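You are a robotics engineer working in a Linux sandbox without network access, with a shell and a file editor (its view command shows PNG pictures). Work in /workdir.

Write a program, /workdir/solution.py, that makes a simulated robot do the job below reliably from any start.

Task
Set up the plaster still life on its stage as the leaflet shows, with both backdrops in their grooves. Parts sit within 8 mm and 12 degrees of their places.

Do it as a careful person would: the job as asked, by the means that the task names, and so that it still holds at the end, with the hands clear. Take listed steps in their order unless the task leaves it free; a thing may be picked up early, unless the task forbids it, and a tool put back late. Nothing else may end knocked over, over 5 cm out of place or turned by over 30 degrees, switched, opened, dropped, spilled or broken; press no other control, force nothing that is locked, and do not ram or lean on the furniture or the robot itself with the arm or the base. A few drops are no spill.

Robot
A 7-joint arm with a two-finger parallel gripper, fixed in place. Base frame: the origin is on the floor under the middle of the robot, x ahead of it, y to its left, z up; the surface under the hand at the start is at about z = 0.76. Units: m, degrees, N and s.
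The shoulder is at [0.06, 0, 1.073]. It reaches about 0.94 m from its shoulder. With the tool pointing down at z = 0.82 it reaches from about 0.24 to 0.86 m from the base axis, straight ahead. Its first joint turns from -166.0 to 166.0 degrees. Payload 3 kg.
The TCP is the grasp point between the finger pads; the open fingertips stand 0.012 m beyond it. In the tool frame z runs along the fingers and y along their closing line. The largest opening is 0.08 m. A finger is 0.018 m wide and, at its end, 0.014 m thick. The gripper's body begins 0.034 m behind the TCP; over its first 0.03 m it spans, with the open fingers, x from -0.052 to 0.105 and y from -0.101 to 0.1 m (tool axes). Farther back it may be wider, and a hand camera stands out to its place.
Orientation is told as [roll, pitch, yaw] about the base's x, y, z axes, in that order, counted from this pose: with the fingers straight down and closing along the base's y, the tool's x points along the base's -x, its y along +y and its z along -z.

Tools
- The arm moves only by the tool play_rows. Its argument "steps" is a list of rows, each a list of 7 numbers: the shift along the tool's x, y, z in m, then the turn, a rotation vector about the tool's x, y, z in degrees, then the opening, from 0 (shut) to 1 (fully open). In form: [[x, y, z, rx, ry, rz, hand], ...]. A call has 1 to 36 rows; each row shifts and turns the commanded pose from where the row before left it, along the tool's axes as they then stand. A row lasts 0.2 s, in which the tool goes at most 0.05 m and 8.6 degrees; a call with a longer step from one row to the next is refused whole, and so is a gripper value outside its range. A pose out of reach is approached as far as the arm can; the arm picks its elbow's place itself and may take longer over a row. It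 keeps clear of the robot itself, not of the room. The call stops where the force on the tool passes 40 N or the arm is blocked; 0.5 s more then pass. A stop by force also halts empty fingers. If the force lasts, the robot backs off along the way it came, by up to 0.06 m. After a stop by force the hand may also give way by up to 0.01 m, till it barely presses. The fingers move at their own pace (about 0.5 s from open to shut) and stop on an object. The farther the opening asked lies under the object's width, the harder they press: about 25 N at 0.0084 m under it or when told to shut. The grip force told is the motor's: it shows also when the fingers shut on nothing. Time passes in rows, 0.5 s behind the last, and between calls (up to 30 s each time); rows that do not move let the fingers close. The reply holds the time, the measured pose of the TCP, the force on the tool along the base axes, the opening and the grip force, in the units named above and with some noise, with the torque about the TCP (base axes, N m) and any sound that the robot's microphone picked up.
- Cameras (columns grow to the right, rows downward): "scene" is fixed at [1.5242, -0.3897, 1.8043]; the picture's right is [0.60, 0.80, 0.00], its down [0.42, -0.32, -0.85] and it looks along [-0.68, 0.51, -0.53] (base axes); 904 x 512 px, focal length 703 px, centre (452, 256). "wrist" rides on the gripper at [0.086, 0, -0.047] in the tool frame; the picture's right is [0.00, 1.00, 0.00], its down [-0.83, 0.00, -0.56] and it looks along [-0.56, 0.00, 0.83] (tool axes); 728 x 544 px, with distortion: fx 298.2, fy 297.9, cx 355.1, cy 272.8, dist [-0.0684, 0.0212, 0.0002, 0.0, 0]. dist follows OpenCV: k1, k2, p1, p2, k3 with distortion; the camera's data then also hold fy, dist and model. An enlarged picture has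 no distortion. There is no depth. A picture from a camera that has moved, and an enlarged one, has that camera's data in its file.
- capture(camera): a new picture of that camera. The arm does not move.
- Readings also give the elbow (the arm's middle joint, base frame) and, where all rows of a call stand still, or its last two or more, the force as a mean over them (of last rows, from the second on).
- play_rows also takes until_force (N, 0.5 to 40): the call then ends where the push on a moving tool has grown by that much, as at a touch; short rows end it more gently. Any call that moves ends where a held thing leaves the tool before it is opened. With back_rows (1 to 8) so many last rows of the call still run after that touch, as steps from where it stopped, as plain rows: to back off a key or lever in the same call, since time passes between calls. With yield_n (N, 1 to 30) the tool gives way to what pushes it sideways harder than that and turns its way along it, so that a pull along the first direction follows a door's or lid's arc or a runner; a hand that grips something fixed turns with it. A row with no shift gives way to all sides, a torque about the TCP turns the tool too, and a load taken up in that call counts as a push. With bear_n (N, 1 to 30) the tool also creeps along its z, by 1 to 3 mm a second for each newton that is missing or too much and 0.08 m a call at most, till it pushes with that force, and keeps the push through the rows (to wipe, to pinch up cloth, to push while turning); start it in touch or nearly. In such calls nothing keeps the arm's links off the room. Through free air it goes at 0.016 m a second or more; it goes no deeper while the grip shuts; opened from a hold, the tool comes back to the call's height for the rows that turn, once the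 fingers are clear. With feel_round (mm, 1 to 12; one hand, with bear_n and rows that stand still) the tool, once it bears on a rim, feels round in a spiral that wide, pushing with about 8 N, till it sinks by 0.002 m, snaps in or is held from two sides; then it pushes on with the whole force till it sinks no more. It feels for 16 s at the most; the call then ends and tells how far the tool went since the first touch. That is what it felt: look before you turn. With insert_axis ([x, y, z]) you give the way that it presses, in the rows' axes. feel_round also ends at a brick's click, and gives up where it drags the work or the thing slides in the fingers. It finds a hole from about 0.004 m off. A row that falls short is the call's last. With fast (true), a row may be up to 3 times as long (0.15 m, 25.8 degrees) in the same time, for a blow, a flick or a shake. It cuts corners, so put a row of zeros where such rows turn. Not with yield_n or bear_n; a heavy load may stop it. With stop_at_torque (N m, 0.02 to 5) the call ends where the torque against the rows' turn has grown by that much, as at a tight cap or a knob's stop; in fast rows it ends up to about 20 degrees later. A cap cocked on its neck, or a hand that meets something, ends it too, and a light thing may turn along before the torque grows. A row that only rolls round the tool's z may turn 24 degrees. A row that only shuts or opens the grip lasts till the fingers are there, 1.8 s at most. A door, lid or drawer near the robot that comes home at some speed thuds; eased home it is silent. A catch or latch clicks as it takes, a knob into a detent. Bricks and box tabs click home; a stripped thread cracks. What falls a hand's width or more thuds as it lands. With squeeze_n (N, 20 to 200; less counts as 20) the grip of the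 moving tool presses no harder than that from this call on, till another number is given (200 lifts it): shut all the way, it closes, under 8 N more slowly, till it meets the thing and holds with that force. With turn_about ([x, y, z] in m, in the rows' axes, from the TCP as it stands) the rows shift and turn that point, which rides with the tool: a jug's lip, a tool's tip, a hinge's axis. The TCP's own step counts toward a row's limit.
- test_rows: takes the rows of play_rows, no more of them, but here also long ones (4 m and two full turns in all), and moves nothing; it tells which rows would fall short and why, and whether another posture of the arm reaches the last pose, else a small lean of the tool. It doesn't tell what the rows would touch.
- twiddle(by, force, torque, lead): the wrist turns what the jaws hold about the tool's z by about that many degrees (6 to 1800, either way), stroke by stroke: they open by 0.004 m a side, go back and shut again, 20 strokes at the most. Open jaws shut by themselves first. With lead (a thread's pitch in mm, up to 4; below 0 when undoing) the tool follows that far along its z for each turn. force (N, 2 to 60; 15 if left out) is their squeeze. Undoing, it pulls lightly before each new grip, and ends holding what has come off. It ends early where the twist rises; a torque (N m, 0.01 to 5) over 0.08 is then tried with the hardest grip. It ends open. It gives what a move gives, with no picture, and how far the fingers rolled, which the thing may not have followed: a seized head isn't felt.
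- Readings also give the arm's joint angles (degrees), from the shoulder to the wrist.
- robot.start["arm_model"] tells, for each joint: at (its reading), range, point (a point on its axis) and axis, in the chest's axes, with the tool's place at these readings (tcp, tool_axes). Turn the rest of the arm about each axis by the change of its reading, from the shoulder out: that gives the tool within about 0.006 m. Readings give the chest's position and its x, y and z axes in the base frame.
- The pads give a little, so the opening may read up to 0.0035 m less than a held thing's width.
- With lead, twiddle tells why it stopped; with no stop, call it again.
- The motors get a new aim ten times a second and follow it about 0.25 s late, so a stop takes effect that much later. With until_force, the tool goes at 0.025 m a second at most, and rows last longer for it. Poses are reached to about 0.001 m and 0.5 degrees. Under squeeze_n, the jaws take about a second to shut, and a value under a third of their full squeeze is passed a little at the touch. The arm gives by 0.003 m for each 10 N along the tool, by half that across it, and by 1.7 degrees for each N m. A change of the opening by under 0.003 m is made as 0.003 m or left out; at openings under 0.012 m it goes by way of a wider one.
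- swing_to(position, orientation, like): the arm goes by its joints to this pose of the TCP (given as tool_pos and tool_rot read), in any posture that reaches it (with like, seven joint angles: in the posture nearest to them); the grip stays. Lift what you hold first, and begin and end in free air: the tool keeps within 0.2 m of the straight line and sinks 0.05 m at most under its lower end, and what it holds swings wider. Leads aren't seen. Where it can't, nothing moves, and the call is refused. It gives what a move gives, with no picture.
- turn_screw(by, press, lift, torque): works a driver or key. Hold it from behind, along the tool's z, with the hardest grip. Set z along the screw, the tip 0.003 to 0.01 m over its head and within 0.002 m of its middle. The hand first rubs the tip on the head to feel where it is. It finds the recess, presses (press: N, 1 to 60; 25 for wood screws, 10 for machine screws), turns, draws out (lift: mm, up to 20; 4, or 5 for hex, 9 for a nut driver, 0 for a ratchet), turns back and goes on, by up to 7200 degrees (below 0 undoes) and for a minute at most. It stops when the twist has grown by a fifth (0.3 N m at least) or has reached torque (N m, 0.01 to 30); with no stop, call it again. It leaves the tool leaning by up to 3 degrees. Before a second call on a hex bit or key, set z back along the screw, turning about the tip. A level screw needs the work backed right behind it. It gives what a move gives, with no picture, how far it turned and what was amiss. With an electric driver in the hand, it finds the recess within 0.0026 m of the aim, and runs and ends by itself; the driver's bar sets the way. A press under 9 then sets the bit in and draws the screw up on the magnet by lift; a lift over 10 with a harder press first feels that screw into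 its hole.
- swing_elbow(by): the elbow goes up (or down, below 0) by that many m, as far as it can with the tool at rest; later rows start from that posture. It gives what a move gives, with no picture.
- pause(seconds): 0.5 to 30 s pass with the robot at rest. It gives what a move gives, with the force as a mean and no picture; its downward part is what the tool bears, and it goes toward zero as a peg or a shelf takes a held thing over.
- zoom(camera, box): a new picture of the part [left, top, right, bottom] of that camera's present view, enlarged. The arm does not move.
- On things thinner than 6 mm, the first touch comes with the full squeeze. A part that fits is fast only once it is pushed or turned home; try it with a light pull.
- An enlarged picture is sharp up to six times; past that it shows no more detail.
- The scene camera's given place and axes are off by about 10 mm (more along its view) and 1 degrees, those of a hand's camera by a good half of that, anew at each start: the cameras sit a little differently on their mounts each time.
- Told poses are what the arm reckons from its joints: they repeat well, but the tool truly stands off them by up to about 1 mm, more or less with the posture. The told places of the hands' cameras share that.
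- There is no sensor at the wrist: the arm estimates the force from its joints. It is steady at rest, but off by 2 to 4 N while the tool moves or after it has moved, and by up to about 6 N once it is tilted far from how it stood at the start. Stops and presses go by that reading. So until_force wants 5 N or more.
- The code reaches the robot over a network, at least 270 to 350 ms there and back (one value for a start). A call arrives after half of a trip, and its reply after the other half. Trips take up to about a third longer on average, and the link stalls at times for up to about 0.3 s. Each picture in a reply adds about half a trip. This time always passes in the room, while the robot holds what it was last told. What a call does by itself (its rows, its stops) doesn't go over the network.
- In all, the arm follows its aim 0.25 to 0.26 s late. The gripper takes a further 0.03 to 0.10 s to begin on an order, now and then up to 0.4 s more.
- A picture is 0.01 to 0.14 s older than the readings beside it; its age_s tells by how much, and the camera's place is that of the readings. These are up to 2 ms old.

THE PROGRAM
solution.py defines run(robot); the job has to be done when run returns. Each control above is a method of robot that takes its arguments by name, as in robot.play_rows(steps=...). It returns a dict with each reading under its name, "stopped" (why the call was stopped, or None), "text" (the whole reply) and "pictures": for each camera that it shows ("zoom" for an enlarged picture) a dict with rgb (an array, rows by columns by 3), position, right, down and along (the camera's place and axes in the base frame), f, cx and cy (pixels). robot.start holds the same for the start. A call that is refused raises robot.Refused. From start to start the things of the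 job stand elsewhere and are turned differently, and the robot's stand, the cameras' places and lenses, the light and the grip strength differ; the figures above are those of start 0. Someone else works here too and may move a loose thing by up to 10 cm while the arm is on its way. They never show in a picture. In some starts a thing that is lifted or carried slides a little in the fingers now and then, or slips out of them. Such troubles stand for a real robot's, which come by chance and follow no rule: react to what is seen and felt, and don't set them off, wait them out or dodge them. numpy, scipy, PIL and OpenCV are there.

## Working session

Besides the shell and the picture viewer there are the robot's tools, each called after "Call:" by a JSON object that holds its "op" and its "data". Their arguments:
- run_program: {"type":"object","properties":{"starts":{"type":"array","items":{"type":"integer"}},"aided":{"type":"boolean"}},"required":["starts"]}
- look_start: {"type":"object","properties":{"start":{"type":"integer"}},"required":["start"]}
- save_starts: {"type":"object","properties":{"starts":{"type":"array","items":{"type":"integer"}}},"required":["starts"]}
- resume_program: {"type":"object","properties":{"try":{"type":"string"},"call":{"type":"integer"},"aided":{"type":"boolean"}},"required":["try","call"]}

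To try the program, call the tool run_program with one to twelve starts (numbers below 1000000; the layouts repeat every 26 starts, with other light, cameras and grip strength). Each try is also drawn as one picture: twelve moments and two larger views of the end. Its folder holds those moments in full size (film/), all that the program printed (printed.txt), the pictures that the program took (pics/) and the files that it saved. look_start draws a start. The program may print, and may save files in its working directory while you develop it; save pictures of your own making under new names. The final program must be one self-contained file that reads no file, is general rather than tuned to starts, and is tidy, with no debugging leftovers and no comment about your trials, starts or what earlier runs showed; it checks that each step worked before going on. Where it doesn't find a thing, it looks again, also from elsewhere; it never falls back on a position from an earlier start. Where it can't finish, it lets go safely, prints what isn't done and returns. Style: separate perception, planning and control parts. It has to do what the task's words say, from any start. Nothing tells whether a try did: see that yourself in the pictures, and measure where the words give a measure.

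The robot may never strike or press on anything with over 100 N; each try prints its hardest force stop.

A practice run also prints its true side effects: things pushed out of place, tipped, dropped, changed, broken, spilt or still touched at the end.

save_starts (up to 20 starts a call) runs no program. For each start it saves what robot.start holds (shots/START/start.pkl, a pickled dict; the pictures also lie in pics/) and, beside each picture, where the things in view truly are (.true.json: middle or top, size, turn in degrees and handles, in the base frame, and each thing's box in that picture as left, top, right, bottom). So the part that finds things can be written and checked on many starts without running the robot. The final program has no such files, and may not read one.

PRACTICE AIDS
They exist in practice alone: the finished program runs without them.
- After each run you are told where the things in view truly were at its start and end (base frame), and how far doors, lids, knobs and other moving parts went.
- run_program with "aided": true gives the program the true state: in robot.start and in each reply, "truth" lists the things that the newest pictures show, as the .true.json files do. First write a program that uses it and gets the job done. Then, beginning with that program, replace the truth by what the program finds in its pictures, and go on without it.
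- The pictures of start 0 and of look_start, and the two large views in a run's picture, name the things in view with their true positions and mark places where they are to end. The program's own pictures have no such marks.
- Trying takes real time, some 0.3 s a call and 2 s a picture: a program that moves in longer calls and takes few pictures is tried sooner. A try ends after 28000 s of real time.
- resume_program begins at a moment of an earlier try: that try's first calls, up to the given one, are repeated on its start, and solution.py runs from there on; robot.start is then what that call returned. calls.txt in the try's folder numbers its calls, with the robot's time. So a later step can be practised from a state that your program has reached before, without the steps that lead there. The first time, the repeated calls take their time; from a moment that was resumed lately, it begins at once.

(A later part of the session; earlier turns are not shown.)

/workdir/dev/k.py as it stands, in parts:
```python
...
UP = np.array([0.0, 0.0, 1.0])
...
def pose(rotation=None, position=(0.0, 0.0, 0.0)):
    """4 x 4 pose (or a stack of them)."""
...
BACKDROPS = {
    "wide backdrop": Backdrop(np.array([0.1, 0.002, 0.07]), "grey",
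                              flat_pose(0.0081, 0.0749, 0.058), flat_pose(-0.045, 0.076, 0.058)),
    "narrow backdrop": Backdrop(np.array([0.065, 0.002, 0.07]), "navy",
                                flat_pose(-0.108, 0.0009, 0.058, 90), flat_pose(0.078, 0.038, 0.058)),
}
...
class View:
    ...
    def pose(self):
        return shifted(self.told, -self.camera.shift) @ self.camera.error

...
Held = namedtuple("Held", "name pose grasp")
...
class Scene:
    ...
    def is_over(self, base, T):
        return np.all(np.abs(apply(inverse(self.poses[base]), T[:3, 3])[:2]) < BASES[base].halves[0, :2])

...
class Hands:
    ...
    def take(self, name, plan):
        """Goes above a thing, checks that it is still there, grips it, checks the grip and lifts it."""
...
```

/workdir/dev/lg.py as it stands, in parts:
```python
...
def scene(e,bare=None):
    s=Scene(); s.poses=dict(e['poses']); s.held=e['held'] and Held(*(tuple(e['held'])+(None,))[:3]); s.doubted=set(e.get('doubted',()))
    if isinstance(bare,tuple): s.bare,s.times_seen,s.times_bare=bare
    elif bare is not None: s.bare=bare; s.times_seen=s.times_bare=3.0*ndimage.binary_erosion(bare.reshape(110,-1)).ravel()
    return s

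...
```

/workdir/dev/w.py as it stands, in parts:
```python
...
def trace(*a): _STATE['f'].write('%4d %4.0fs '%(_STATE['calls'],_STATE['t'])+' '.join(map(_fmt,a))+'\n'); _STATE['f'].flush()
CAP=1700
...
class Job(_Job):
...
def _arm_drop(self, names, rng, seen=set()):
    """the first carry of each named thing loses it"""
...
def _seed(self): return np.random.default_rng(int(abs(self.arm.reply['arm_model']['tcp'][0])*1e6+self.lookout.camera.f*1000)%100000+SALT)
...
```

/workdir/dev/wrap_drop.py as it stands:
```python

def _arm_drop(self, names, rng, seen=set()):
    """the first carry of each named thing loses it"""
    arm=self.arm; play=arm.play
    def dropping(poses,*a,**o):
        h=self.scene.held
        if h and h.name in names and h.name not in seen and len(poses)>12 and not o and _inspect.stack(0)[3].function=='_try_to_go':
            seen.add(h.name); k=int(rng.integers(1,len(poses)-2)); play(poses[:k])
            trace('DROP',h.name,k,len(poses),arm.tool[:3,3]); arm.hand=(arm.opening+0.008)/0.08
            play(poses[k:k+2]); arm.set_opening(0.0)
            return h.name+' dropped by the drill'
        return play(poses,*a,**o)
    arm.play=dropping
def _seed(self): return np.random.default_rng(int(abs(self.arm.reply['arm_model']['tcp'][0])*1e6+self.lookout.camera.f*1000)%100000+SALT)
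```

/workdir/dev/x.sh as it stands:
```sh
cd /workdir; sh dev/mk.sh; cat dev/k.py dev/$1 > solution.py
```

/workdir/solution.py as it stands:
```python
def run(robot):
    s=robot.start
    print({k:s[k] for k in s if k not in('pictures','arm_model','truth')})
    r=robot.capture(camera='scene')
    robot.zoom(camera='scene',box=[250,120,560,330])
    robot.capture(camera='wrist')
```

```bash
cd /workdir; cat src/70_lookout.py
```

```text
# ======================================================================================
# Control: looking about, which keeps the scene up to date
# ======================================================================================

# The support that a fit must have for the thing to count as seen.
SUPPORT = {"stage": 0.34, "board": 0.33, "leaflet": 0.22,
           **dict.fromkeys(BACKDROPS, 0.35), **dict.fromkeys(PARTS, 0.43)}
STAGED_SUPPORT = {"cube": 0.3, "cone": 0.31, "tube": 0.4, "ball": 0.42, "prism": 0.42}

# How the camera leans (outward, sideways), how far off it is and how the wrist is turned.
CALIBRATION_VIEWS = ((0.9, 0.0, 0.45, 0), (0.55, 0.45, 0.36, 70), (0.5, -0.45, 0.36, -80),
                     (0.1, 0.0, 0.3, -170), (0.3, 0.4, 0.3, -120))


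class Lookout:
    """Moves the camera about, and puts what it finds into the scene."""

    def __init__(self, eyes, mover):
        self.eyes, self.mover, self.camera = eyes, mover, eyes.camera
        self.navigator, self.scene = mover.navigator, mover.scene

    def points_of(self, name):
        points = SHAPES[name].points
        return apply(self.scene.poses[name], points[::len(points) // 40])

    def screens(self, *without):
        screens, held = self.scene.screens(without), self.scene.held
        return screens + SCREENS[held.name].moved(self.mover.arm.tool @ held.pose) if held else screens

    # ---------------------------------------------------------------- taking pictures

    def views_of(self, points, count, distance, border, earlier, without=(), normal=None):
        """Enlarged pictures of the points, from sides unlike the earlier lines of sight; those are added to."""
        views, target = [], points.mean(0)
        for _ in range(count):
            sights = self.navigator.open_sights(points, distance, self.scene.screens(without), earlier, normal)
            if self.mover.face(self.camera, target, sights, distance):
                views.append(self.eyes.close(points, border))
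                earlier.append(unit(target - views[-1].eye))
        if not views:
            raise NoView("there is no place to look from")
        return views

    def views_round(self, centre, radius, count, earlier):
        """Pictures of the table round a point."""
        points = np.append(centre[:2], BOARD_TOP) + np.vstack([ring(radius, 0.02, 12), ring(radius / 2, 0.02, 8)])
        views = self.views_of(points, count, 0.22 + 0.8 * radius, 0.0, earlier)
        self.note_table(views)
        return views

    def overviews(self, azimuths):
        """Wide pictures from high up, toward each of these sides in turn."""
        for azimuth in azimuths:
            target = 0.62 * turn(UP, azimuth) @ EX + TABLE * UP
            if self.mover.face(self.camera, target, self.navigator.sights_about(target, 0.25, 0), 0.66, roll=0):
                yield self.eyes.wide()

    def note_table(self, views):
        scene, things = self.scene, self.scene.solids()[1:]
        for view in views:
            near = np.linalg.norm(TABLE_CELLS - view.eye, axis=1) < 1.0
            scene.times_seen[near] += view.sees(TABLE_CELLS[near], things)
            scene.times_bare[near] += shows_cloth(view, TABLE_CELLS[near])
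        scene.bare |= (scene.times_bare > 0) | (things.distance(TABLE_CELLS) < 0.002)

    # ---------------------------------------------------------------- the first look

    def survey(self):
        """Finds the stage, the leaflet, the cast board and the things on it, and calibrates the camera."""
        views = []
        for view in self.overviews((75, 30, 52, 0, -45, 120, -95, 160)):
            views.append(view)
            if len(views) > 1 and self.find_layout(views):
                break
        else:
            raise Impasse("the stage, the cast board and the leaflet were not all found")
        self.calibrate()
        self.scene.put("leaflet", find_leaflet(views)[0])
        self.scene.move_base("board", find_base("board", BACKDROPS, views)[0])
        self.note_table(views)
        self.look_round(self.scene.poses["board"][:3, 3], 0.3, 4)

    def find_layout(self, views):
        """Whether the views, of a camera not yet calibrated, show the stage, the leaflet and the cast board."""
        gauge_colours(self.camera, views[0])
        stage, _ = find_base("stage", (), views)
        support = max(best_fit(OUTLINES["stage"], stage @ jolts(0.01), [view], COARSE[1:], FREE[[0, 1, 2, 5]])[1]
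                      for view in views)
        trace("overview stage", support)
        if support < SUPPORT["stage"]:
            return False
        gauge_colours_on_stage(self.camera, stage, views)
        (leaflet, leaflet_support), (board, board_support) = find_leaflet(views), find_base("board", BACKDROPS, views)
        trace("overview", leaflet_support, board_support)
        if leaflet_support < SUPPORT["leaflet"] or board_support < SUPPORT["board"] / 3:
            return False
        self.scene.poses.update(stage=stage, leaflet=leaflet, board=board)
        self.scene.poses.update({name: self.scene.slots(name)[1] for name in BACKDROPS})
        return True

    def calibrate(self):
        for _ in range(3):
            stage, views = self.scene.poses["stage"], []
            for out, side, distance, roll in CALIBRATION_VIEWS:
                sights = self.navigator.sights_about(stage[:3, 3], out, side)
                if self.mover.face(self.camera, stage[:3, 3], sights, distance, roll):
                    views.append(self.eyes.close(self.points_of("stage"), 0.02))
            stage, support = calibrate(self.camera, stage, views)
            trace("calibration", support, len(views), self.camera.error[:3, 3] * 1000)
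            if support > 0.55:
                self.scene.put("stage", stage)
                gauge_colours_on_stage(self.camera, stage, views)
                self.note_table(views)
                return
            self.camera.error = np.eye(4)
            self.scene.put("stage", find_base("stage", (), list(self.overviews((70, 45, 20))), near=stage)[0])
        raise Impasse("the camera could not be calibrated")

    # ---------------------------------------------------------------- following the things

    def plate_screens(self, name):
        """What may hide a backdrop's edges: its foot may be down in a groove."""
        return sum((BASES[base].moved(self.scene.poses[base]) for base in BASES), self.screens(name))

    def fit_loose(self, name, guesses, views):
        stage, solids = self.scene.poses["stage"], self.scene.solids([name])
        return fit_loose_backdrop(name, guesses, stage, views, self.screens(name), solids)

    def fit(self, name, views):
        """The pose of a thing that should be near where it was, and its support as a share of what it needs."""
        T, screens, needed = self.scene.poses[name], self.screens(name), SUPPORT[name]
        if name in BASES:
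            T, support = follow_base(name, T, views, screens)
        elif name in BACKDROPS and self.scene.slot_of(name) is not None:
            T, support = fit_in_slot(name, self.scene.slot_of(name), views, self.plate_screens(name))
        elif name in BACKDROPS:
            T, support = self.fit_loose(name, T @ jolts(0.006), views)
        elif self.scene.staged(name) is not None:
            T, support = follow_staged_part(name, self.scene.staged(name), views, screens)
            needed = STAGED_SUPPORT[name]
        else:
            freedom = FREE if len(views) > 1 else ON_LEVEL
            T, support = follow_part(name, T, views, screens, self.scene.solids([name]), freedom)
        return T, support / needed

    def follow(self, name, views, least=1.0):
        """Measures a thing anew; tells whether it is there, and else puts its place in doubt."""
        T, share = self.fit(name, views)
        trace("follow", name, len(views), share, (T - (old := self.scene.poses[name]))[:3, 3] * 1000, misplacement(name, T, old)[1] if name in PLACES else pose_gap(T, old)[1])
        if share < least:
            self.scene.doubted.add(name)
        elif name in BASES:
            self.scene.move_base(name, T)
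        else:
            self.scene.put(name, T)
        return self.scene.knows(name)

    def shows(self, name, views, least):
        return name in self.scene.poses and shown(name, self.scene.poses[name], views, self.screens(name)) > least

    def views_needed(self, name):
        """How many views' worth of its edges it takes to measure a thing."""
        if name in BACKDROPS:
            return 1.5
        bears = any(below == name and self.scene.knows(above) and self.scene.staged(above) is not None
                    for above, below in RESTS_ON.items())
        return 0.7 if bears else 1.2

    def review(self, views, names, bases=tuple(BASES)):
        """Measures the stage, the cast board and the named things, if the views show them; gives those borne out."""
        for base in bases:
            if self.shows(base, views, 0.9) and not self.follow(base, views):
                self.search_base(base)
        return [name for name in names if self.shows(name, views, self.views_needed(name)) and self.follow(name, views)]

    def confirm(self, name):
        """Checks a thing from where the hand is, and if in doubt from elsewhere; tells whether it is where it was.

        If so, the hand ends where it began."""
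        before, arm = self.scene.poses[name], self.mover.arm
        views, here = [self.eyes.close(self.points_of(name), 0.02)], Stance(0.0, arm.tool, arm.joints, None)
        least_shown, least_share = (0.3, 1.0) if name in BASES else (0.6, 0.75)
        if not self.shows(name, views, least_shown) or self.follow(name, views, least_share):
            return True
        (self.search_base if name in BASES else self.examine)(name)
        if pose_gap(before, self.scene.poses[name])[0] > 0.004:
            return False
        self.mover.go(here, 0.0)
        return True

    def examine(self, name):
        """Measures a backdrop or a part from close by, and looks for it if it isn't where it was."""
        earlier = []
        for _ in range(4):
            if name not in self.scene.poses or (name in BACKDROPS and name in self.scene.doubted):
                self.hunt(name)
            T = self.scene.poses[name]
            distance, normal = (0.36, T[:3, 1]) if name in BACKDROPS else (0.27, None)
            views = self.views_of(self.points_of(name), 2, distance, 0.07, earlier, [name], normal)
            neighbours = [other for other in PARTS
                          if other != name and self.scene.knows(other) and self.scene.staged(other) is None]
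            if name in self.review(views, [name] + neighbours):
                return
            if name in PARTS:
                self.search_parts(views, T[:3, 3], 0.12, 3)
            if not self.scene.knows(name):
                self.hunt(name)
        raise Setback(f"the {name} could not be made out")

    # ---------------------------------------------------------------- searching

    def search_base(self, base):
        """Looks for the stage or the cast board round where it was, then all over."""
        old = self.scene.poses[base]
        riders = self.scene.riders(base)
        standing = [name for name in riders if name in BACKDROPS]
        for count in (2, 3, None):
            views = self.views_round(old[:3, 3], 0.26, count, []) if count else list(self.overviews((75, 40, 5)))
            T, support = find_base(base, standing, views, self.screens(*riders), near=old)
            trace("search", base, support, (T - old)[:2, 3] * 1000)
            if support > 0.7 * SUPPORT[base]:
                self.scene.move_base(base, T)
                self.follow(base, views, 0.0)
                return
        raise Impasse(f"the {base} was not found")

    def search_parts(self, views, centre, radius, extra_spots):
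        """Finds in the views the parts whose places are not known."""
        held = self.scene.held.name if self.scene.held else None
        missing = {name for name in PARTS if not self.scene.knows(name) and name != held}
        if not missing:
            return
        spots = plaster_spots(views, centre, radius, self.screens(), self.scene.solids())
        for spot in spots[self.scene.table_margin(spots) > -0.02][:len(missing) + extra_spots]:
            if missing and self.scene.screens(["leaflet"]).distance(spot) > 0.005:
                name, T, support = identify_part(spot, views, self.screens(), self.scene.solids())
                trace("spot", name, support, T[:3, 3])
                if support > SUPPORT[name] + (0 if name in missing else 0.12) and name != held:
                    self.scene.put(name, T)
                    missing.discard(name)

    def search_backdrop(self, name, views, centre, radius):
        """Looks for a backdrop in both of its grooves, and then wherever it may have fallen."""
        screens = self.plate_screens(name)
        fits = [fit_in_slot(name, slot, views, screens) for slot in self.scene.slots(name)
                if shown(name, slot, views, screens) > 1.0]
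        guesses = loose_backdrop_guesses(name, views, centre, radius, screens)
        guesses = guesses[self.scene.table_margin(guesses[:, :3, 3]) > -0.03][:60]
        if len(guesses):
            T, support = self.fit_loose(name, guesses, views)
            fits.append((T, 0.8 * support))
        T, support = max(fits, key=lambda fit: fit[1], default=(None, 0.0))
        trace("loose", name, [round(f[1], 2) for f in fits], T is not None and (T[:3, 3], angle_between(T[:3, 1], UP)))
        if support > SUPPORT[name]:
            self.scene.put(name, T)

    def look_round(self, centre, radius, count, earlier=None):
        """Checks all that is round a point, and finds what is missing there."""
        views = self.views_round(centre, radius, count, [] if earlier is None else earlier)
        self.review(views, BACKDROPS)
        for name in self.scene.doubted & set(BACKDROPS):
            self.search_backdrop(name, views, centre, radius)
        self.review(views, PARTS, bases=())
        self.search_parts(views, centre, 1.2 * radius, 8)

    def look_back(self, point):
        """After a setback with the hand at this point: checks the stage or the cast board, whichever is nearer."""
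        base = min(BASES, key=lambda base: np.linalg.norm(self.scene.poses[base][:3, 3] - point))
        self.mover.arm.set_opening(FULL_OPENING)
        with suppress(NoView):
            self.look_round(self.scene.poses[base][:3, 3], 0.25, 3)

    def hunt(self, name):
        """Looks for a thing round where it was, then round the board, the stage and the leaflet."""
        board, stage, leaflet = (self.scene.poses[thing][:3, 3] for thing in ("board", "stage", "leaflet"))
        areas = [(self.scene.poses[name][:3, 3], 0.17 if name in PARTS else 0.24)] if name in self.scene.poses else []
        areas += [(stage, 0.23), (board, 0.26), ((board + stage) / 2, 0.18), (leaflet, 0.24),
                  (1.5 * board - 0.5 * stage, 0.18), (1.7 * stage - 0.7 * board, 0.26)]
        earlier = [[] for _ in areas]
        for k in list(range(len(areas))) * 2:
            with suppress(NoView):
                self.look_round(*areas[k], 3, earlier[k])
            if self.scene.knows(name):
                return
        raise Impasse(f"the {name} was not found")

    def inspect(self):
        """Looks over the whole stage, and closely at whatever that doesn't bear out."""
        points = np.vstack([self.points_of(name) for name in PARTS])
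        views = self.views_of(points, 3, 0.36, 0.09, [], PARTS)
        borne_out = self.review(views, PLACES)
        for name in PLACES:
            if name not in borne_out:
                self.examine(name)
```

```bash
cd /workdir/dev; for d in ../runs/030_* ../runs/034_*; do s=$(basename $d); echo "$s: $(grep -m1 DROP $d/trace.txt | cut -c12-70) | $(grep 'loose' $d/trace.txt | head -1 | sed 's/.*\] (//') | $(grep -c pried $d/trace.txt) | $(tail -1 $d/printed.txt | cut -c1-60)"; done
```

```text
030_start1: DROP wide backdrop 6 35 [0.08,0.667,1.015] |   68  223s loose wide backdrop (0.04,0.51) ([0.142,0.696,0.79],9.95) | 1 | Not done: wide backdrop.
030_start14: DROP wide backdrop 11 34 [0.042,0.601,1.074] |   53  148s loose wide backdrop (0.03,0.55) ([0.103,0.642,0.789],10.3) | 1 | The still life is set up.
030_start19: DROP narrow backdrop 22 25 [0.511,0.488,0.974] |  104  292s loose narrow backdrop (0,0.54) ([0.447,0.628,0.825],89.9) | 1 | The still life is set up.
030_start52: DROP narrow backdrop 8 25 [0.27,0.547,0.975] |   95  268s loose narrow backdrop (0,0.63) ([0.376,0.471,0.79],25.7) | 1 | The still life is set up.
030_start53: DROP wide backdrop 29 35 [0.39,0.513,1.075] |   70  232s loose wide backdrop (0.16,0.55) ([0.484,0.468,0.78],0.39) | 3 | Not done: wide backdrop, narrow backdrop.
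030_start54: DROP wide backdrop 10 38 [0.01,0.731,1.014] |   64  196s loose wide backdrop (0.16,0.45) ([-0.01,0.72,0.839],76.3) | 0 | The still life is set up.
030_start55: DROP wide backdrop 15 27 [0.237,0.706,0.986] |   48  141s loose wide backdrop (0,0.58) ([0.295,0.694,0.817],54.4) | 0 | The still life is set up.
030_start56: DROP wide backdrop 26 36 [0.177,0.586,1.073] |   52  150s loose wide backdrop (0.04,0.59) ([0.228,0.578,0.8],12.6) | 1 | The still life is set up.
030_start59: DROP wide backdrop 20 28 [0.335,0.691,0.986] |   48  136s loose wide backdrop (0,0.49) ([0.361,0.719,0.817],32.2) | 3 | Not done: wide backdrop, narrow backdrop.
030_start60: DROP wide backdrop 4 31 [0.406,0.523,0.967] |   46  133s loose wide backdrop (0.02,0.44) ([0.485,0.514,0.825],46.4) | 1 | The still life is set up.
030_start62: DROP wide backdrop 7 30 [0.143,0.61,0.985] |  | 0 | The still life is set up.
030_start64: DROP wide backdrop 7 32 [0.449,0.527,0.973] |   48  136s loose wide backdrop (0.1,0.43) ([0.514,0.501,0.805],23.5) | 1 | The still life is set up.
034_start1: DROP wide backdrop 6 35 [0.08,0.667,1.015] |   70  221s loose wide backdrop (0.03,0.52) ([0.141,0.696,0.79],9.79) | 1 | Not done: wide backdrop.
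034_start14: DROP wide backdrop 11 34 [0.043,0.601,1.074] |   48  130s loose wide backdrop (0,0.38) ([0.111,0.584,0.842],75.8) | 0 | The still life is set up.
034_start53: DROP wide backdrop 30 36 [0.409,0.506,1.072] |   80  291s loose wide backdrop (0.14,0.03) ([0.558,0.485,0.848],90) | 0 | Setback: the arm was stopped: dropped by the drill.
034_start59: DROP wide backdrop 20 28 [0.334,0.691,0.986] |   48  134s loose wide backdrop (0,0.49) ([0.367,0.719,0.815],31) | 3 | Not done: wide backdrop, narrow backdrop.
034_start63: DROP narrow backdrop 21 34 [0.635,0.163,1.014] |   79  206s loose narrow backdrop (0,0.65) ([0.723,0.181,0.778],10.7) | 0 | Setback: there is no way to move the narrow backdrop.
034_start64: DROP wide backdrop 7 32 [0.447,0.527,0.974] |   48  129s loose wide backdrop (0.07,0.48) ([0.513,0.502,0.806],22.4) | 3 | The still life is set up.
034_start65: DROP narrow backdrop 21 31 [0.397,0.605,0.993] |   80  206s loose narrow backdrop (0) ([0.444,0.608,0.848],90) | 0 | Not done: narrow backdrop.
034_start66: DROP narrow backdrop 6 32 [0.197,0.57,0.994] |   87  241s loose narrow backdrop (0.03,0.6) ([0.221,0.617,0.81],29.9) | 1 | The still life is set up.
034_start67: DROP narrow backdrop 19 28 [0.629,0.131,0.972] |   81  214s loose narrow backdrop (0,0.61) ([0.709,0.159,0.778],10.4) | 0 | Setback: the arm was stopped: dropped by the drill.
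034_start68: DROP wide backdrop 11 37 [-0.025,0.639,1.074] |  | 0 | The still life is set up.
034_start69: DROP wide backdrop 21 27 [0.302,0.663,0.975] |   48  140s loose wide backdrop (0.12,0.58) ([0.387,0.624,0.781],1.07) | 3 | Not done: wide backdrop, narrow backdrop.
034_start72: DROP wide backdrop 23 30 [0.349,0.634,0.977] |   46  133s loose wide backdrop (0,0.54) ([0.387,0.622,0.779],8.48) | 2 | Not done: wide backdrop, narrow backdrop.
```

```bash
cd /workdir/dev; ls; cat wrap_res*.py res*.py 2>/dev/null | head -50
```

```text
a.txt
b.txt
b9.py
b9.txt
b_base.py
b_base2.py
b_bd.py
b_leaf.py
b_lik.py
b_loose.py
b_one.py
b_rank.py
b_seat.py
b_spots.py
b_st.py
base2.txt
basic.py
bench.py
c9.py
chk.py
collect.py
colp.py
colp2.py
cols.pkl
cols.py
d1.py
d2.py
data.py
dr.sh
draw.py
e.py
e1.py
e2.py
e3.py
e4.py
e5.py
e6.py
e7.py
e_held.py
e_low.py
e_tidy.py
e_tidy2.py
ed.py
f2.py
f3.py
f4.py
f5.py
f6.py
f7.py
fallen.pkl
fallen.py
final.py
final_head.py
final_out.py
h1.py
h2.py
h3.py
h4.py
hand.png
handview.py
head.py
k.py
k_old.py
keep_drill.py
lastpics.py
leaf.png
lg.py
m1.py
mk.sh
mkfilm.py
o0.txt
o1.txt
p1.py
p2.py
pics.py
pry.pkl
q1.py
q2.py
q3.py
q4.py
r9.py
s.png
s_seat.py
scenes0.png
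scenes18.png
scenes9.png
seat.txt
sheet.py
show.py
slides.py
st.pkl
st.py
stage_mean.npy
stage_rect.png
t.py
t13.py
t_cal.py
t_model.py
t_over.py
t_parts.py
t_place.py
t_pry.py
t_pry2.py
t_push.py
t_wish.py
top.py
tr.py
truth.py
w.py
w1.py
w2.py
w3.py
w4.py
w5.py
w6.py
w7.py
wrap.py
wrap_drop.py
wrap_ins.py
wrap_slide.py
x.sh
x1.py
x2.py
x3.py
```

```bash
cd /workdir/dev; cat > w8.py <<'E'
SALT=5; CAP=1000
_jrun=Job.run
def _drill(self):
    rng=_seed(self); name=list(BACKDROPS)[int(rng.random()<0.4)]; _arm_drop(self,[name],rng)
    todo=self.to_do; take=self.hands.take; done=[]
    wanted=list(BACKDROPS)+(['cube','cone'] if rng.random()<0.35 else [])
    self.to_do=lambda:[n for n in todo() if n in wanted]
    def fake(name,plan):
        if name=='cone' and not done and self.scene.is_over('stage',plan.target):
            done.append(1); trace('FAKE SLIDE'); g=plan.grasp
            g2=g._replace(tool=pose(None,0.014*UP)@g.tool,width=g.width-0.0077)
            take(name,plan._replace(grasp=g2,pick=plan.pick._replace(tool=plan.pick.place@g2.tool)))
            self.scene.held=Held(name,self.scene.held.pose@pose(None,0.014*UP),g)
        else: take(name,plan)
    self.hands.take=fake; self.lookout.inspect=lambda:None
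    _jrun(self)
Job.run=_drill
E
cat wrap.py wrap_drop.py w8.py > w.py; sh x.sh w.py; python -c "import ast;ast.parse(open('../solution.py').read())"
```

```text
(no output)
```

Call:
{"op": "run_program", "data": {"starts": [142,143,144,145,146,147,148,149,150,151,152,153], "aided": true}}

```text
start 142: the program ran to its end; ended at 289 s after 111 calls; force stops 0; side effects: none; picture: runs/048_start142/film.png
truly, at the start (base frame, m): still-life stage middle [0.767, 0.114, 0.769], turned -43.0 degrees; wide backdrop middle [0.471, 0.503, 0.834], turned -46.0 degrees; narrow backdrop middle [0.529, 0.388, 0.834], turned -46.0 degrees; plaster cube middle [0.398, 0.416, 0.8], turned 79.0 degrees; plaster tube middle [0.348, 0.529, 0.81], turned -11.0 degrees; plaster cone middle [0.29, 0.4, 0.805], turned -40.0 degrees; plaster ball middle [0.476, 0.283, 0.798], turned 8.0 degrees; plaster prism middle [0.447, 0.359, 0.802], turned -46.0 degrees; cast board middle [0.447, 0.417, 0.768], turned -46.0 degrees; shavings tray middle [0.496, 0.706, 0.783], turned -45.0 degrees; sharpener crank middle [0.433, 0.769, 0.811], turned to 0.0 degrees (shut 0.0, open 360.0)
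truly, at the end (base frame, m): still-life stage middle [0.766, 0.115, 0.769], turned -43.0 degrees; wide backdrop middle [0.825, 0.167, 0.836], turned -43.0 degrees; narrow backdrop middle [0.685, 0.192, 0.836], turned 47.0 degrees; plaster cube middle [0.398, 0.416, 0.8], turned 79.0 degrees; plaster tube middle [0.348, 0.529, 0.81], turned -11.0 degrees; plaster cone middle [0.29, 0.4, 0.805], turned -40.0 degrees; plaster ball middle [0.476, 0.283, 0.798], turned 8.0 degrees; plaster prism middle [0.447, 0.359, 0.802], turned -46.0 degrees; plain ear cup middle [1.048, 0.126, 0.801], turned to 0.0 degrees (shut 0.0, open 95.0); folding headphones middle [1.065, 0.163, 0.784], turned -45.0 degrees
truly, parts that move: sharpener crank turns from 0 (shut) to 360 (open) degrees: 0 at the start, 0 to 0 on the way, 0 at the end; plain ear cup turns from 0 (shut) to 95 (open) degrees: 0 at the start, 0 to 0 on the way, 0 at the end; eraser case lid turns from 0 (shut) to 120 (open) degrees: -0 at the start, -0 to -0 on the way, -0 at the end; keyed ear cup turns from 0 (shut) to 95 (open) degrees: 0 at the start, 0 to 0 on the way, 0 at the end
Setback: the arm was stopped: wide backdrop dropped by the drill.
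The still life is set up.

start 143: the program ran to its end; ended at 292 s after 111 calls; force stops 0; side effects: sl ball on the floor; picture: runs/048_start143/film.png
truly, at the start (base frame, m): still-life stage middle [0.554, 0.593, 0.769], turned -7.0 degrees; wide backdrop middle [0.175, 0.677, 0.834], turned 1.0 degrees; narrow backdrop middle [0.299, 0.64, 0.834], turned 1.0 degrees; plaster cube middle [0.307, 0.57, 0.8], turned 169.0 degrees; plaster tube middle [0.117, 0.635, 0.81], turned -169.0 degrees; plaster cone middle [0.099, 0.568, 0.816], turned -30.0 degrees; plaster ball middle [0.378, 0.538, 0.798], turned -176.0 degrees; plaster prism middle [0.338, 0.693, 0.802], turned 148.0 degrees; cast board middle [0.221, 0.601, 0.768], turned 1.0 degrees
truly, at the end (base frame, m): still-life stage middle [0.553, 0.591, 0.769], turned -6.0 degrees; wide backdrop middle [0.569, 0.668, 0.836], turned -6.0 degrees; narrow backdrop middle [0.449, 0.603, 0.836], turned 84.0 degrees; plaster cube middle [0.307, 0.57, 0.8], turned 169.0 degrees; plaster tube middle [0.117, 0.635, 0.81], turned -169.0 degrees; plaster cone middle [0.099, 0.568, 0.816], turned -30.0 degrees; plaster ball middle [0.203, 0.164, 0.022], turned -59.0 degrees; plaster prism middle [0.338, 0.693, 0.802], turned 148.0 degrees; still-life leaflet middle [0.318, 0.84, 0.893], turned 0.0 degrees; cast board middle [0.221, 0.601, 0.768], turned 1.0 degrees
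truly, parts that move: sharpener crank turns from 0 (shut) to 360 (open) degrees: 0 at the start, 0 to 0 on the way, 0 at the end; eraser case lid turns from 0 (shut) to 120 (open) degrees: -0 at the start, -0 to -0 on the way, -0 at the end; plain ear cup turns from 0 (shut) to 95 (open) degrees: 0 at the start, 0 to 0 on the way, 0 at the end; keyed ear cup turns from 0 (shut) to 95 (open) degrees: 0 at the start, 0 to 0 on the way, 0 at the end
Setback: the arm was stopped: narrow backdrop dropped by the drill.
The still life is set up.

start 144: the program ran to its end; ended at 313 s after 122 calls; force stops 0; side effects: none; picture: runs/048_start144/film.png
truly, at the start (base frame, m): still-life stage middle [0.511, 0.542, 0.769], turned -177.0 degrees; wide backdrop middle [0.098, 0.606, 0.834], turned 2.0 degrees; narrow backdrop middle [0.222, 0.572, 0.834], turned 2.0 degrees; plaster cube middle [0.215, 0.444, 0.8], turned -94.0 degrees; plaster tube middle [0.123, 0.452, 0.81], turned 109.0 degrees; plaster cone middle [0.19, 0.514, 0.816], turned -168.0 degrees; plaster ball middle [0.259, 0.521, 0.798], turned 27.0 degrees; plaster prism middle [0.281, 0.624, 0.802], turned -120.0 degrees; cast board middle [0.145, 0.531, 0.768], turned 2.0 degrees; sharpener crank middle [-0.087, 0.8, 0.811], turned to 0.0 degrees (shut 0.0, open 360.0)
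truly, at the end (base frame, m): still-life stage middle [0.508, 0.542, 0.769], turned -178.0 degrees; wide backdrop middle [0.504, 0.467, 0.836], turned 3.0 degrees; narrow backdrop middle [0.654, 0.578, 0.775], turned 90.0 degrees; plaster cube middle [0.215, 0.444, 0.8], turned -94.0 degrees; plaster tube middle [0.123, 0.451, 0.81], turned 109.0 degrees; plaster cone middle [0.19, 0.513, 0.816], turned -168.0 degrees; plaster ball middle [0.259, 0.521, 0.798], turned 27.0 degrees; plaster prism middle [0.281, 0.624, 0.802], turned -120.0 degrees; still-life leaflet middle [0.268, 0.79, 0.893], turned 0.0 degrees; eraser case lid middle [0.52, 0.897, 0.787], turned to -0.0 degrees (shut 0.0, open 120.0); eraser case middle [0.52, 0.9, 0.773], turned 0.0 degrees; folding headphones middle [0.788, 0.818, 0.784], turned 0.0 degrees; plain ear cup middle [0.801, 0.78, 0.801], turned to 0.0 degrees (shut 0.0, open 95.0); headphones power key middle [0.789, 0.852, 0.831], slid to -0.0 (shut 0.0, open 0.001); keyed ear cup middle [0.779, 0.872, 0.8], turned to 0.0 degrees (shut 0.0, open 95.0); cast board middle [0.145, 0.531, 0.768], turned 2.0 degrees
truly, parts that move: sharpener crank turns from 0 (shut) to 360 (open) degrees: 0 at the start, 0 to 0 on the way, 0 at the end; eraser case lid turns from 0 (shut) to 120 (open) degrees: -0 at the start, -0 to -0 on the way, -0 at the end; plain ear cup turns from 0 (shut) to 95 (open) degrees: 0 at the start, 0 to 0 on the way, 0 at the end; keyed ear cup turns from 0 (shut) to 95 (open) degrees: 0 at the start, 0 to 0 on the way, 0 at the end; headphones power key slides from 0 (shut) to 1 (open) mm: -0 at the start, -0 to -0 on the way, -0 at the end
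Setback: the arm was stopped: narrow backdrop dropped by the drill.
Setback: there is no way to move the narrow backdrop.
Setback: there is no way to move the narrow backdrop.
Setback: there is no way to move the narrow backdrop.
Setback: there is no way to move the narrow backdrop.
Setback: there is no way to move the narrow backdrop.
Not done: narrow backdrop.

start 145: the program ran to its end; ended at 795 s after 290 calls; force stops 0; side effects: none; picture: runs/048_start145/film.png
truly, at the start (base frame, m): still-life stage middle [0.644, 0.083, 0.769], turned 149.0 degrees; wide backdrop middle [0.393, 0.452, 0.834], turned -42.0 degrees; narrow backdrop middle [0.459, 0.342, 0.834], turned -42.0 degrees; plaster cube middle [0.332, 0.248, 0.794], turned -180.0 degrees; plaster tube middle [0.509, 0.205, 0.781], turned 48.0 degrees; plaster cone middle [0.345, 0.412, 0.816], turned 60.0 degrees; plaster ball middle [0.299, 0.343, 0.798], turned 117.0 degrees; plaster prism middle [0.204, 0.406, 0.802], turned -59.0 degrees; cast board middle [0.375, 0.365, 0.768], turned -42.0 degrees
truly, at the end (base frame, m): still-life stage middle [0.644, 0.083, 0.769], turned 149.0 degrees; wide backdrop middle [0.598, 0.024, 0.836], turned 149.0 degrees; narrow backdrop middle [0.735, 0.028, 0.836], turned -121.0 degrees; plaster cube middle [0.33, 0.247, 0.793], turned 178.0 degrees; plaster tube middle [0.514, 0.211, 0.78], turned 50.0 degrees; plaster cone middle [0.345, 0.412, 0.816], turned 60.0 degrees; plaster ball middle [0.299, 0.343, 0.798], turned 117.0 degrees; plaster prism middle [0.204, 0.406, 0.802], turned -59.0 degrees; plain ear cup middle [0.977, 0.056, 0.801], turned to 0.0 degrees (shut 0.0, open 95.0); folding headphones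 middle [0.994, 0.093, 0.784], turned -45.0 degrees; headphones power key middle [1.019, 0.116, 0.831], slid to -0.0 (shut 0.0, open 0.001); white eraser chip middle [1.035, 0.048, 0.762], turned -45.0 degrees; keyed ear cup middle [1.026, 0.137, 0.8], turned to 0.0 degrees (shut 0.0, open 95.0)
truly, parts that move: sharpener crank turns from 0 (shut) to 360 (open) degrees: 0 at the start, 0 to 0 on the way, 0 at the end; eraser case lid turns from 0 (shut) to 120 (open) degrees: -0 at the start, -0 to -0 on the way, -0 at the end; plain ear cup turns from 0 (shut) to 95 (open) degrees: 0 at the start, 0 to 0 on the way, 0 at the end; keyed ear cup turns from 0 (shut) to 95 (open) degrees: 0 at the start, 0 to 0 on the way, 0 at the end; headphones power key slides from 0 (shut) to 1 (open) mm: -0 at the start, -0 to -0 on the way, -0 at the end
Setback: the arm was stopped: wide backdrop dropped by the drill.
Setback: the wide backdrop did not go into its groove.
The still life is set up.

start 146: the program ran to its end; ended at 659 s after 250 calls; force stops 0; side effects: none; picture: runs/048_start146/film.png
truly, at the start (base frame, m): still-life stage middle [0.478, 0.54, 0.769], turned -177.0 degrees; wide backdrop middle [0.03, 0.642, 0.834], turned 0.0 degrees; narrow backdrop middle [0.153, 0.605, 0.834], turned 0.0 degrees; plaster cube middle [0.205, 0.557, 0.8], turned -172.0 degrees; plaster tube middle [0.068, 0.517, 0.81], turned 5.0 degrees; plaster cone middle [-0.047, 0.475, 0.816], turned 56.0 degrees; plaster ball middle [0.227, 0.476, 0.798], turned -14.0 degrees; plaster prism middle [0.135, 0.417, 0.781], turned -12.0 degrees; cast board middle [0.075, 0.567, 0.768], turned 0.0 degrees
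truly, at the end (base frame, m): still-life stage middle [0.475, 0.538, 0.769], turned -178.0 degrees; wide backdrop middle [0.47, 0.46, 0.836], turned 2.0 degrees; narrow backdrop middle [0.583, 0.542, 0.836], turned -88.0 degrees; plaster cube middle [0.524, 0.519, 0.802], turned -149.0 degrees; plaster tube middle [0.058, 0.519, 0.81], turned 15.0 degrees; plaster cone middle [0.525, 0.518, 0.866], turned -17.0 degrees; plaster ball middle [0.227, 0.476, 0.798], turned -14.0 degrees; plaster prism middle [0.135, 0.417, 0.781], turned -12.0 degrees; plain ear cup middle [0.701, 0.78, 0.801], turned to 0.0 degrees (shut 0.0, open 95.0); folding headphones middle [0.688, 0.818, 0.784], turned 0.0 degrees; headphones power key middle [0.689, 0.852, 0.831], slid to -0.0 (shut 0.0, open 0.001)
truly, parts that move: sharpener crank turns from 0 (shut) to 360 (open) degrees: 0 at the start, 0 to 0 on the way, 0 at the end; eraser case lid turns from 0 (shut) to 120 (open) degrees: -0 at the start, -0 to -0 on the way, -0 at the end; plain ear cup turns from 0 (shut) to 95 (open) degrees: 0 at the start, 0 to 0 on the way, 0 at the end; keyed ear cup turns from 0 (shut) to 95 (open) degrees: 0 at the start, 0 to 0 on the way, 0 at the end; headphones power key slides from 0 (shut) to 1 (open) mm: -0 at the start, -0 to -0 on the way, -0 at the end
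Setback: the arm was stopped: narrow backdrop dropped by the drill.
Setback: the fingers did not close on the cone as expected.
The still life is set up.

start 147: the program ran to its end; ended at 342 s after 121 calls; force stops 0; side effects: none; picture: runs/048_start147/film.png
truly, at the start (base frame, m): still-life stage middle [0.481, 0.588, 0.769], turned 31.0 degrees; wide backdrop middle [0.086, 0.664, 0.834], turned -3.0 degrees; narrow backdrop middle [0.207, 0.62, 0.834], turned -3.0 degrees; plaster cube middle [0.085, 0.535, 0.8], turned -3.0 degrees; plaster tube middle [-0.012, 0.536, 0.81], turned -116.0 degrees; plaster cone middle [0.077, 0.623, 0.816], turned -172.0 degrees; plaster ball middle [0.245, 0.532, 0.795], turned -3.0 degrees; plaster prism middle [0.171, 0.513, 0.802], turned 171.0 degrees; cast board middle [0.128, 0.585, 0.768], turned -3.0 degrees
truly, at the end (base frame, m): still-life stage middle [0.48, 0.587, 0.769], turned 32.0 degrees; wide backdrop middle [0.448, 0.654, 0.836], turned 32.0 degrees; narrow backdrop middle [0.211, 0.624, 0.778], turned -143.0 degrees; plaster cube middle [0.085, 0.535, 0.8], turned -3.0 degrees; plaster tube middle [-0.012, 0.535, 0.81], turned -116.0 degrees; plaster cone middle [0.077, 0.623, 0.816], turned -172.0 degrees; plaster ball middle [0.245, 0.532, 0.795], turned -1.0 degrees; plaster prism middle [0.171, 0.513, 0.802], turned 171.0 degrees; still-life leaflet middle [0.218, 0.84, 0.893], turned 0.0 degrees; cast board middle [0.127, 0.585, 0.768], turned -3.0 degrees
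truly, parts that move: sharpener crank turns from 0 (shut) to 360 (open) degrees: 0 at the start, 0 to 0 on the way, 0 at the end; eraser case lid turns from 0 (shut) to 120 (open) degrees: -0 at the start, -0 to -0 on the way, -0 at the end; plain ear cup turns from 0 (shut) to 95 (open) degrees: 0 at the start, 0 to 0 on the way, 0 at the end
Setback: the arm was stopped: narrow backdrop dropped by the drill.
Setback: there is no way to move the narrow backdrop.
Setback: there is no way to move the narrow backdrop.
Setback: there is no way to move the narrow backdrop.
Setback: there is no way to move the narrow backdrop.
Setback: there is no way to move the narrow backdrop.
Not done: narrow backdrop.

start 148: the program ran to its end; ended at 455 s after 161 calls; force stops 0; side effects: none; picture: runs/048_start148/film.png
truly, at the start (base frame, m): still-life stage middle [0.48, 0.685, 0.769], turned -167.0 degrees; wide backdrop middle [0.082, 0.764, 0.834], turned 6.0 degrees; narrow backdrop middle [0.208, 0.739, 0.834], turned 6.0 degrees; plaster cube middle [0.141, 0.638, 0.8], turned 105.0 degrees; plaster tube middle [0.035, 0.687, 0.81], turned -1.0 degrees; plaster cone middle [0.021, 0.597, 0.816], turned -84.0 degrees; plaster ball middle [0.29, 0.681, 0.798], turned -173.0 degrees; plaster prism middle [0.101, 0.707, 0.802], turned 24.0 degrees
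truly, at the end (base frame, m): still-life stage middle [0.462, 0.654, 0.769], turned -168.0 degrees; wide backdrop middle [0.468, 0.583, 0.836], turned 12.0 degrees; narrow backdrop middle [0.222, 0.713, 0.778], turned 8.0 degrees; plaster cube middle [0.141, 0.638, 0.8], turned 104.0 degrees; plaster tube middle [0.035, 0.687, 0.81], turned -1.0 degrees; plaster cone middle [0.021, 0.596, 0.816], turned -84.0 degrees; plaster ball middle [0.314, 0.675, 0.789], turned -115.0 degrees; plaster prism middle [0.1, 0.707, 0.802], turned 24.0 degrees; cast board middle [0.134, 0.693, 0.768], turned 6.0 degrees; still-life leaflet middle [0.218, 0.94, 0.893], turned 0.0 degrees; shavings tray middle [-0.049, 0.95, 0.783], turned 0.0 degrees; sharpener crank middle [-0.137, 0.95, 0.811], turned to 0.0 degrees (shut 0.0, open 360.0)
truly, parts that move: sharpener crank turns from 0 (shut) to 360 (open) degrees: 0 at the start, 0 to 0 on the way, 0 at the end; eraser case lid turns from 0 (shut) to 120 (open) degrees: -0 at the start, -0 to -0 on the way, -0 at the end; plain ear cup turns from 0 (shut) to 95 (open) degrees: 0 at the start, 0 to 0 on the way, 0 at the end
Setback: the arm was stopped: narrow backdrop dropped by the drill.
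Setback: the narrow backdrop slipped out of the fingers.
Setback: there is no way to move the narrow backdrop.
Setback: there is no way to move the narrow backdrop.
Setback: there is no way to move the narrow backdrop.
Setback: there is no way to move the narrow backdrop.
Setback: there is no way to move the narrow backdrop.
Not done: narrow backdrop, cube, cone.

start 149: the program ran to its end; ended at 303 s after 110 calls; force stops 0; side effects: none; picture: runs/048_start149/film.png
truly, at the start (base frame, m): still-life stage middle [0.653, 0.541, 0.769], turned 14.0 degrees; wide backdrop middle [0.219, 0.644, 0.834], turned 2.0 degrees; narrow backdrop middle [0.343, 0.609, 0.834], turned 2.0 degrees; plaster cube middle [0.227, 0.579, 0.8], turned -102.0 degrees; plaster tube middle [0.148, 0.578, 0.81], turned 2.0 degrees; plaster cone middle [0.207, 0.4, 0.771], turned 12.0 degrees; plaster ball middle [0.134, 0.402, 0.782], turned 8.0 degrees; plaster prism middle [0.302, 0.487, 0.802], turned 20.0 degrees
truly, at the end (base frame, m): still-life stage middle [0.652, 0.541, 0.769], turned 14.0 degrees; wide backdrop middle [0.641, 0.618, 0.836], turned 14.0 degrees; narrow backdrop middle [0.549, 0.514, 0.836], turned 104.0 degrees; plaster cube middle [0.227, 0.579, 0.8], turned -102.0 degrees; plaster tube middle [0.148, 0.578, 0.81], turned 2.0 degrees; plaster cone middle [0.207, 0.4, 0.771], turned 12.0 degrees; plaster ball middle [0.134, 0.402, 0.782], turned 8.0 degrees; plaster prism middle [0.302, 0.486, 0.802], turned 19.0 degrees
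truly, parts that move: plain ear cup turns from 0 (shut) to 95 (open) degrees: 0 at the start, 0 to 0 on the way, 0 at the end; eraser case lid turns from 0 (shut) to 120 (open) degrees: -0 at the start, -0 to -0 on the way, -0 at the end; sharpener crank turns from 0 (shut) to 360 (open) degrees: 0 at the start, 0 to 0 on the way, 0 at the end; keyed ear cup turns from 0 (shut) to 95 (open) degrees: 0 at the start, 0 to 0 on the way, 0 at the end; headphones power key slides from 0 (shut) to 1 (open) mm: -0 at the start, -0 to -0 on the way, -0 at the end
Setback: the arm was stopped: narrow backdrop dropped by the drill.
The still life is set up.

start 150: the program ran to its end; ended at 246 s after 92 calls; force stops 0; side effects: none; picture: runs/048_start150/film.png
truly, at the start (base frame, m): still-life stage middle [0.504, 0.545, 0.769], turned -16.0 degrees; wide backdrop middle [0.082, 0.64, 0.834], turned -8.0 degrees; narrow backdrop middle [0.199, 0.586, 0.834], turned -8.0 degrees; plaster cube middle [0.138, 0.436, 0.794], turned -57.0 degrees; plaster tube middle [0.056, 0.49, 0.81], turned 17.0 degrees; plaster cone middle [0.031, 0.598, 0.816], turned -13.0 degrees; plaster ball middle [0.243, 0.462, 0.798], turned 46.0 degrees; plaster prism middle [0.14, 0.547, 0.802], turned -10.0 degrees; cast board middle [0.116, 0.558, 0.768], turned -8.0 degrees
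truly, at the end (base frame, m): still-life stage middle [0.504, 0.545, 0.769], turned -16.0 degrees; wide backdrop middle [0.466, 0.633, 0.78], turned 15.0 degrees; narrow backdrop middle [0.198, 0.585, 0.834], turned -7.0 degrees; plaster cube middle [0.138, 0.436, 0.794], turned -57.0 degrees; plaster tube middle [0.056, 0.489, 0.81], turned 17.0 degrees; plaster cone middle [0.031, 0.597, 0.816], turned -13.0 degrees; plaster ball middle [0.243, 0.462, 0.798], turned 46.0 degrees; plaster prism middle [0.14, 0.546, 0.802], turned -10.0 degrees; still-life leaflet middle [0.218, 0.79, 0.893], turned 0.0 degrees; eraser case lid middle [0.47, 0.897, 0.787], turned to -0.0 degrees (shut 0.0, open 120.0); eraser case middle [0.47, 0.9, 0.773], turned 0.0 degrees; cast board middle [0.116, 0.558, 0.768], turned -7.0 degrees; white block eraser middle [0.38, 1.025, 0.77], turned 6.0 degrees; wooden tool tray middle [0.42, 1.05, 0.769], turned 0.0 degrees; thin blending stump middle [0.42, 1.062, 0.768], turned 0.0 degrees; ruler middle [0.25, 1.07, 0.761], turned 88.0 degrees
truly, parts that move: sharpener crank turns from 0 (shut) to 360 (open) degrees: 0 at the start, 0 to 0 on the way, 0 at the end; eraser case lid turns from 0 (shut) to 120 (open) degrees: -0 at the start, -0 to -0 on the way, -0 at the end; plain ear cup turns from 0 (shut) to 95 (open) degrees: 0 at the start, 0 to 0 on the way, 0 at the end; keyed ear cup turns from 0 (shut) to 95 (open) degrees: 0 at the start, 0 to 0 on the way, 0 at the end; headphones power key slides from 0 (shut) to 1 (open) mm: -0 at the start, -0 to -0 on the way, -0 at the end
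Setback: the arm was stopped: wide backdrop dropped by the drill.
Setback: there is no way to move the wide backdrop.
Setback: there is no way to move the wide backdrop.
Setback: there is no way to move the wide backdrop.
Setback: there is no way to move the wide backdrop.
Setback: there is no way to move the wide backdrop.
Not done: wide backdrop, narrow backdrop, cube, cone.

start 151: the program ran to its end; ended at 589 s after 225 calls; force stops 0; side effects: none; picture: runs/048_start151/film.png
truly, at the start (base frame, m): still-life stage middle [0.556, 0.54, 0.769], turned -92.0 degrees; wide backdrop middle [0.144, 0.639, 0.834], turned -2.0 degrees; narrow backdrop middle [0.266, 0.597, 0.834], turned -2.0 degrees; plaster cube middle [-0.006, 0.479, 0.791], turned 104.0 degrees; plaster tube middle [0.213, 0.481, 0.81], turned -128.0 degrees; plaster cone middle [0.135, 0.583, 0.816], turned -107.0 degrees; plaster ball middle [0.304, 0.644, 0.798], turned -55.0 degrees; plaster prism middle [0.335, 0.435, 0.793], turned -90.0 degrees; cast board middle [0.187, 0.561, 0.768], turned -2.0 degrees; still-life leaflet middle [0.268, 0.79, 0.893], turned 0.0 degrees
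truly, at the end (base frame, m): still-life stage middle [0.556, 0.537, 0.769], turned -92.0 degrees; wide backdrop middle [0.626, 0.526, 0.836], turned 88.0 degrees; narrow backdrop middle [0.561, 0.644, 0.836], turned 177.0 degrees; plaster cube middle [0.581, 0.584, 0.802], turned -62.0 degrees; plaster tube middle [0.213, 0.48, 0.81], turned -127.0 degrees; plaster cone middle [0.581, 0.585, 0.866], turned -125.0 degrees; plaster ball middle [0.304, 0.644, 0.798], turned -55.0 degrees; plaster prism middle [0.335, 0.434, 0.793], turned -90.0 degrees; plain ear cup middle [0.801, 0.78, 0.801], turned to 0.0 degrees (shut 0.0, open 95.0); folding headphones middle [0.788, 0.818, 0.784], turned 0.0 degrees; headphones power key middle [0.789, 0.852, 0.831], slid to -0.0 (shut 0.0, open 0.001)
truly, parts that move: sharpener crank turns from 0 (shut) to 360 (open) degrees: 0 at the start, 0 to 0 on the way, 0 at the end; plain ear cup turns from 0 (shut) to 95 (open) degrees: 0 at the start, 0 to 0 on the way, 0 at the end; eraser case lid turns from 0 (shut) to 120 (open) degrees: -0 at the start, -0 to -0 on the way, -0 at the end; keyed ear cup turns from 0 (shut) to 95 (open) degrees: 0 at the start, 0 to 0 on the way, 0 at the end; headphones power key slides from 0 (shut) to 1 (open) mm: -0 at the start, -0 to -0 on the way, -0 at the end
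Setback: the arm was stopped: wide backdrop dropped by the drill.
Setback: the cone has slid in the fingers.
The still life is set up.

start 152: the program ran to its end; ended at 415 s after 141 calls; force stops 0; side effects: none; picture: runs/048_start152/film.png
truly, at the start (base frame, m): still-life stage middle [0.402, 0.541, 0.769], turned -158.0 degrees; wide backdrop middle [0.025, 0.631, 0.834], turned 0.0 degrees; narrow backdrop middle [0.148, 0.593, 0.834], turned 0.0 degrees; plaster cube middle [0.114, 0.431, 0.792], turned -24.0 degrees; plaster tube middle [0.032, 0.54, 0.81], turned -79.0 degrees; plaster cone middle [-0.062, 0.427, 0.805], turned -50.0 degrees; plaster ball middle [0.174, 0.675, 0.782], turned 117.0 degrees; plaster prism middle [0.139, 0.539, 0.802], turned -125.0 degrees; cast board middle [0.07, 0.555, 0.768], turned 0.0 degrees
truly, at the end (base frame, m): still-life stage middle [0.402, 0.541, 0.769], turned -158.0 degrees; wide backdrop middle [0.363, 0.516, 0.78], turned 8.0 degrees; narrow backdrop middle [0.148, 0.593, 0.834], turned 0.0 degrees; plaster cube middle [0.114, 0.431, 0.792], turned -23.0 degrees; plaster cone middle [-0.062, 0.427, 0.805], turned -50.0 degrees; plaster ball middle [0.174, 0.675, 0.782], turned 117.0 degrees; plaster prism middle [0.139, 0.539, 0.802], turned -125.0 degrees; cast board middle [0.07, 0.555, 0.768], turned 0.0 degrees; still-life leaflet middle [0.168, 0.79, 0.893], turned 0.0 degrees
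truly, parts that move: sharpener crank turns from 0 (shut) to 360 (open) degrees: 0 at the start, 0 to 0 on the way, 0 at the end; eraser case lid turns from 0 (shut) to 120 (open) degrees: -0 at the start, -0 to -0 on the way, -0 at the end
Setback: the arm was stopped: wide backdrop dropped by the drill.
Setback: the wide backdrop slipped out of the fingers.
Setback: the wide backdrop slipped out of the fingers.
Setback: the wide backdrop slipped out of the fingers.
Setback: the wide backdrop slipped out of the fingers.
Setback: the wide backdrop slipped out of the fingers.
Not done: wide backdrop, narrow backdrop.

start 153: the program ran to its end; ended at 487 s after 175 calls; force stops 0; side effects: sl back on the floor; picture: runs/048_start153/film.png
truly, at the start (base frame, m): still-life stage middle [0.626, 0.086, 0.769], turned 137.0 degrees; wide backdrop middle [0.47, 0.44, 0.834], turned -45.0 degrees; narrow backdrop middle [0.53, 0.326, 0.834], turned -45.0 degrees; plaster cube middle [0.344, 0.252, 0.784], turned 133.0 degrees; plaster tube middle [0.301, 0.52, 0.78], turned 45.0 degrees; plaster cone middle [0.276, 0.293, 0.771], turned -41.0 degrees; plaster ball middle [0.511, 0.223, 0.798], turned 152.0 degrees; plaster prism middle [0.391, 0.424, 0.802], turned 31.0 degrees; cast board middle [0.447, 0.355, 0.768], turned -45.0 degrees; still-life leaflet middle [0.677, 0.44, 0.893], turned -45.0 degrees; shavings tray middle [0.496, 0.635, 0.783], turned -45.0 degrees
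truly, at the end (base frame, m): still-life stage middle [0.626, 0.086, 0.769], turned 137.0 degrees; narrow backdrop middle [0.529, 0.326, 0.834], turned -45.0 degrees; plaster cube middle [0.344, 0.252, 0.784], turned 133.0 degrees; plaster tube middle [0.301, 0.52, 0.78], turned 45.0 degrees; plaster cone middle [0.276, 0.293, 0.771], turned -41.0 degrees; plaster ball middle [0.511, 0.223, 0.798], turned 152.0 degrees; plaster prism middle [0.39, 0.423, 0.802], turned 31.0 degrees; still-life leaflet middle [0.677, 0.44, 0.893], turned -45.0 degrees; cast board middle [0.447, 0.354, 0.768], turned -45.0 degrees; eraser case lid middle [0.932, 0.338, 0.787], turned to -0.0 degrees (shut 0.0, open 120.0); eraser case middle [0.933, 0.339, 0.773], turned -45.0 degrees
truly, parts that move: sharpener crank turns from 0 (shut) to 360 (open) degrees: 0 at the start, 0 to 0 on the way, 0 at the end; eraser case lid turns from 0 (shut) to 120 (open) degrees: -0 at the start, -0 to -0 on the way, -0 at the end; plain ear cup turns from 0 (shut) to 95 (open) degrees: 0 at the start, 0 to 0 on the way, 0 at the end
Setback: the arm was stopped: wide backdrop dropped by the drill.
Setback: there is no way to move the wide backdrop.
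Setback: the arm was stopped: stopped in row 10: the force on the tool changed by as much as was asked; the commanded pose now lies on the row's line, as far along as the tool got.
Setback: there is no way to move the wide backdrop.
Setback: there is no way to move the wide backdrop.
Setback: there is no way to move the wide backdrop.
Setback: there is no way to move the wide backdrop.
Not done: wide backdrop, narrow backdrop, cube, cone.
```

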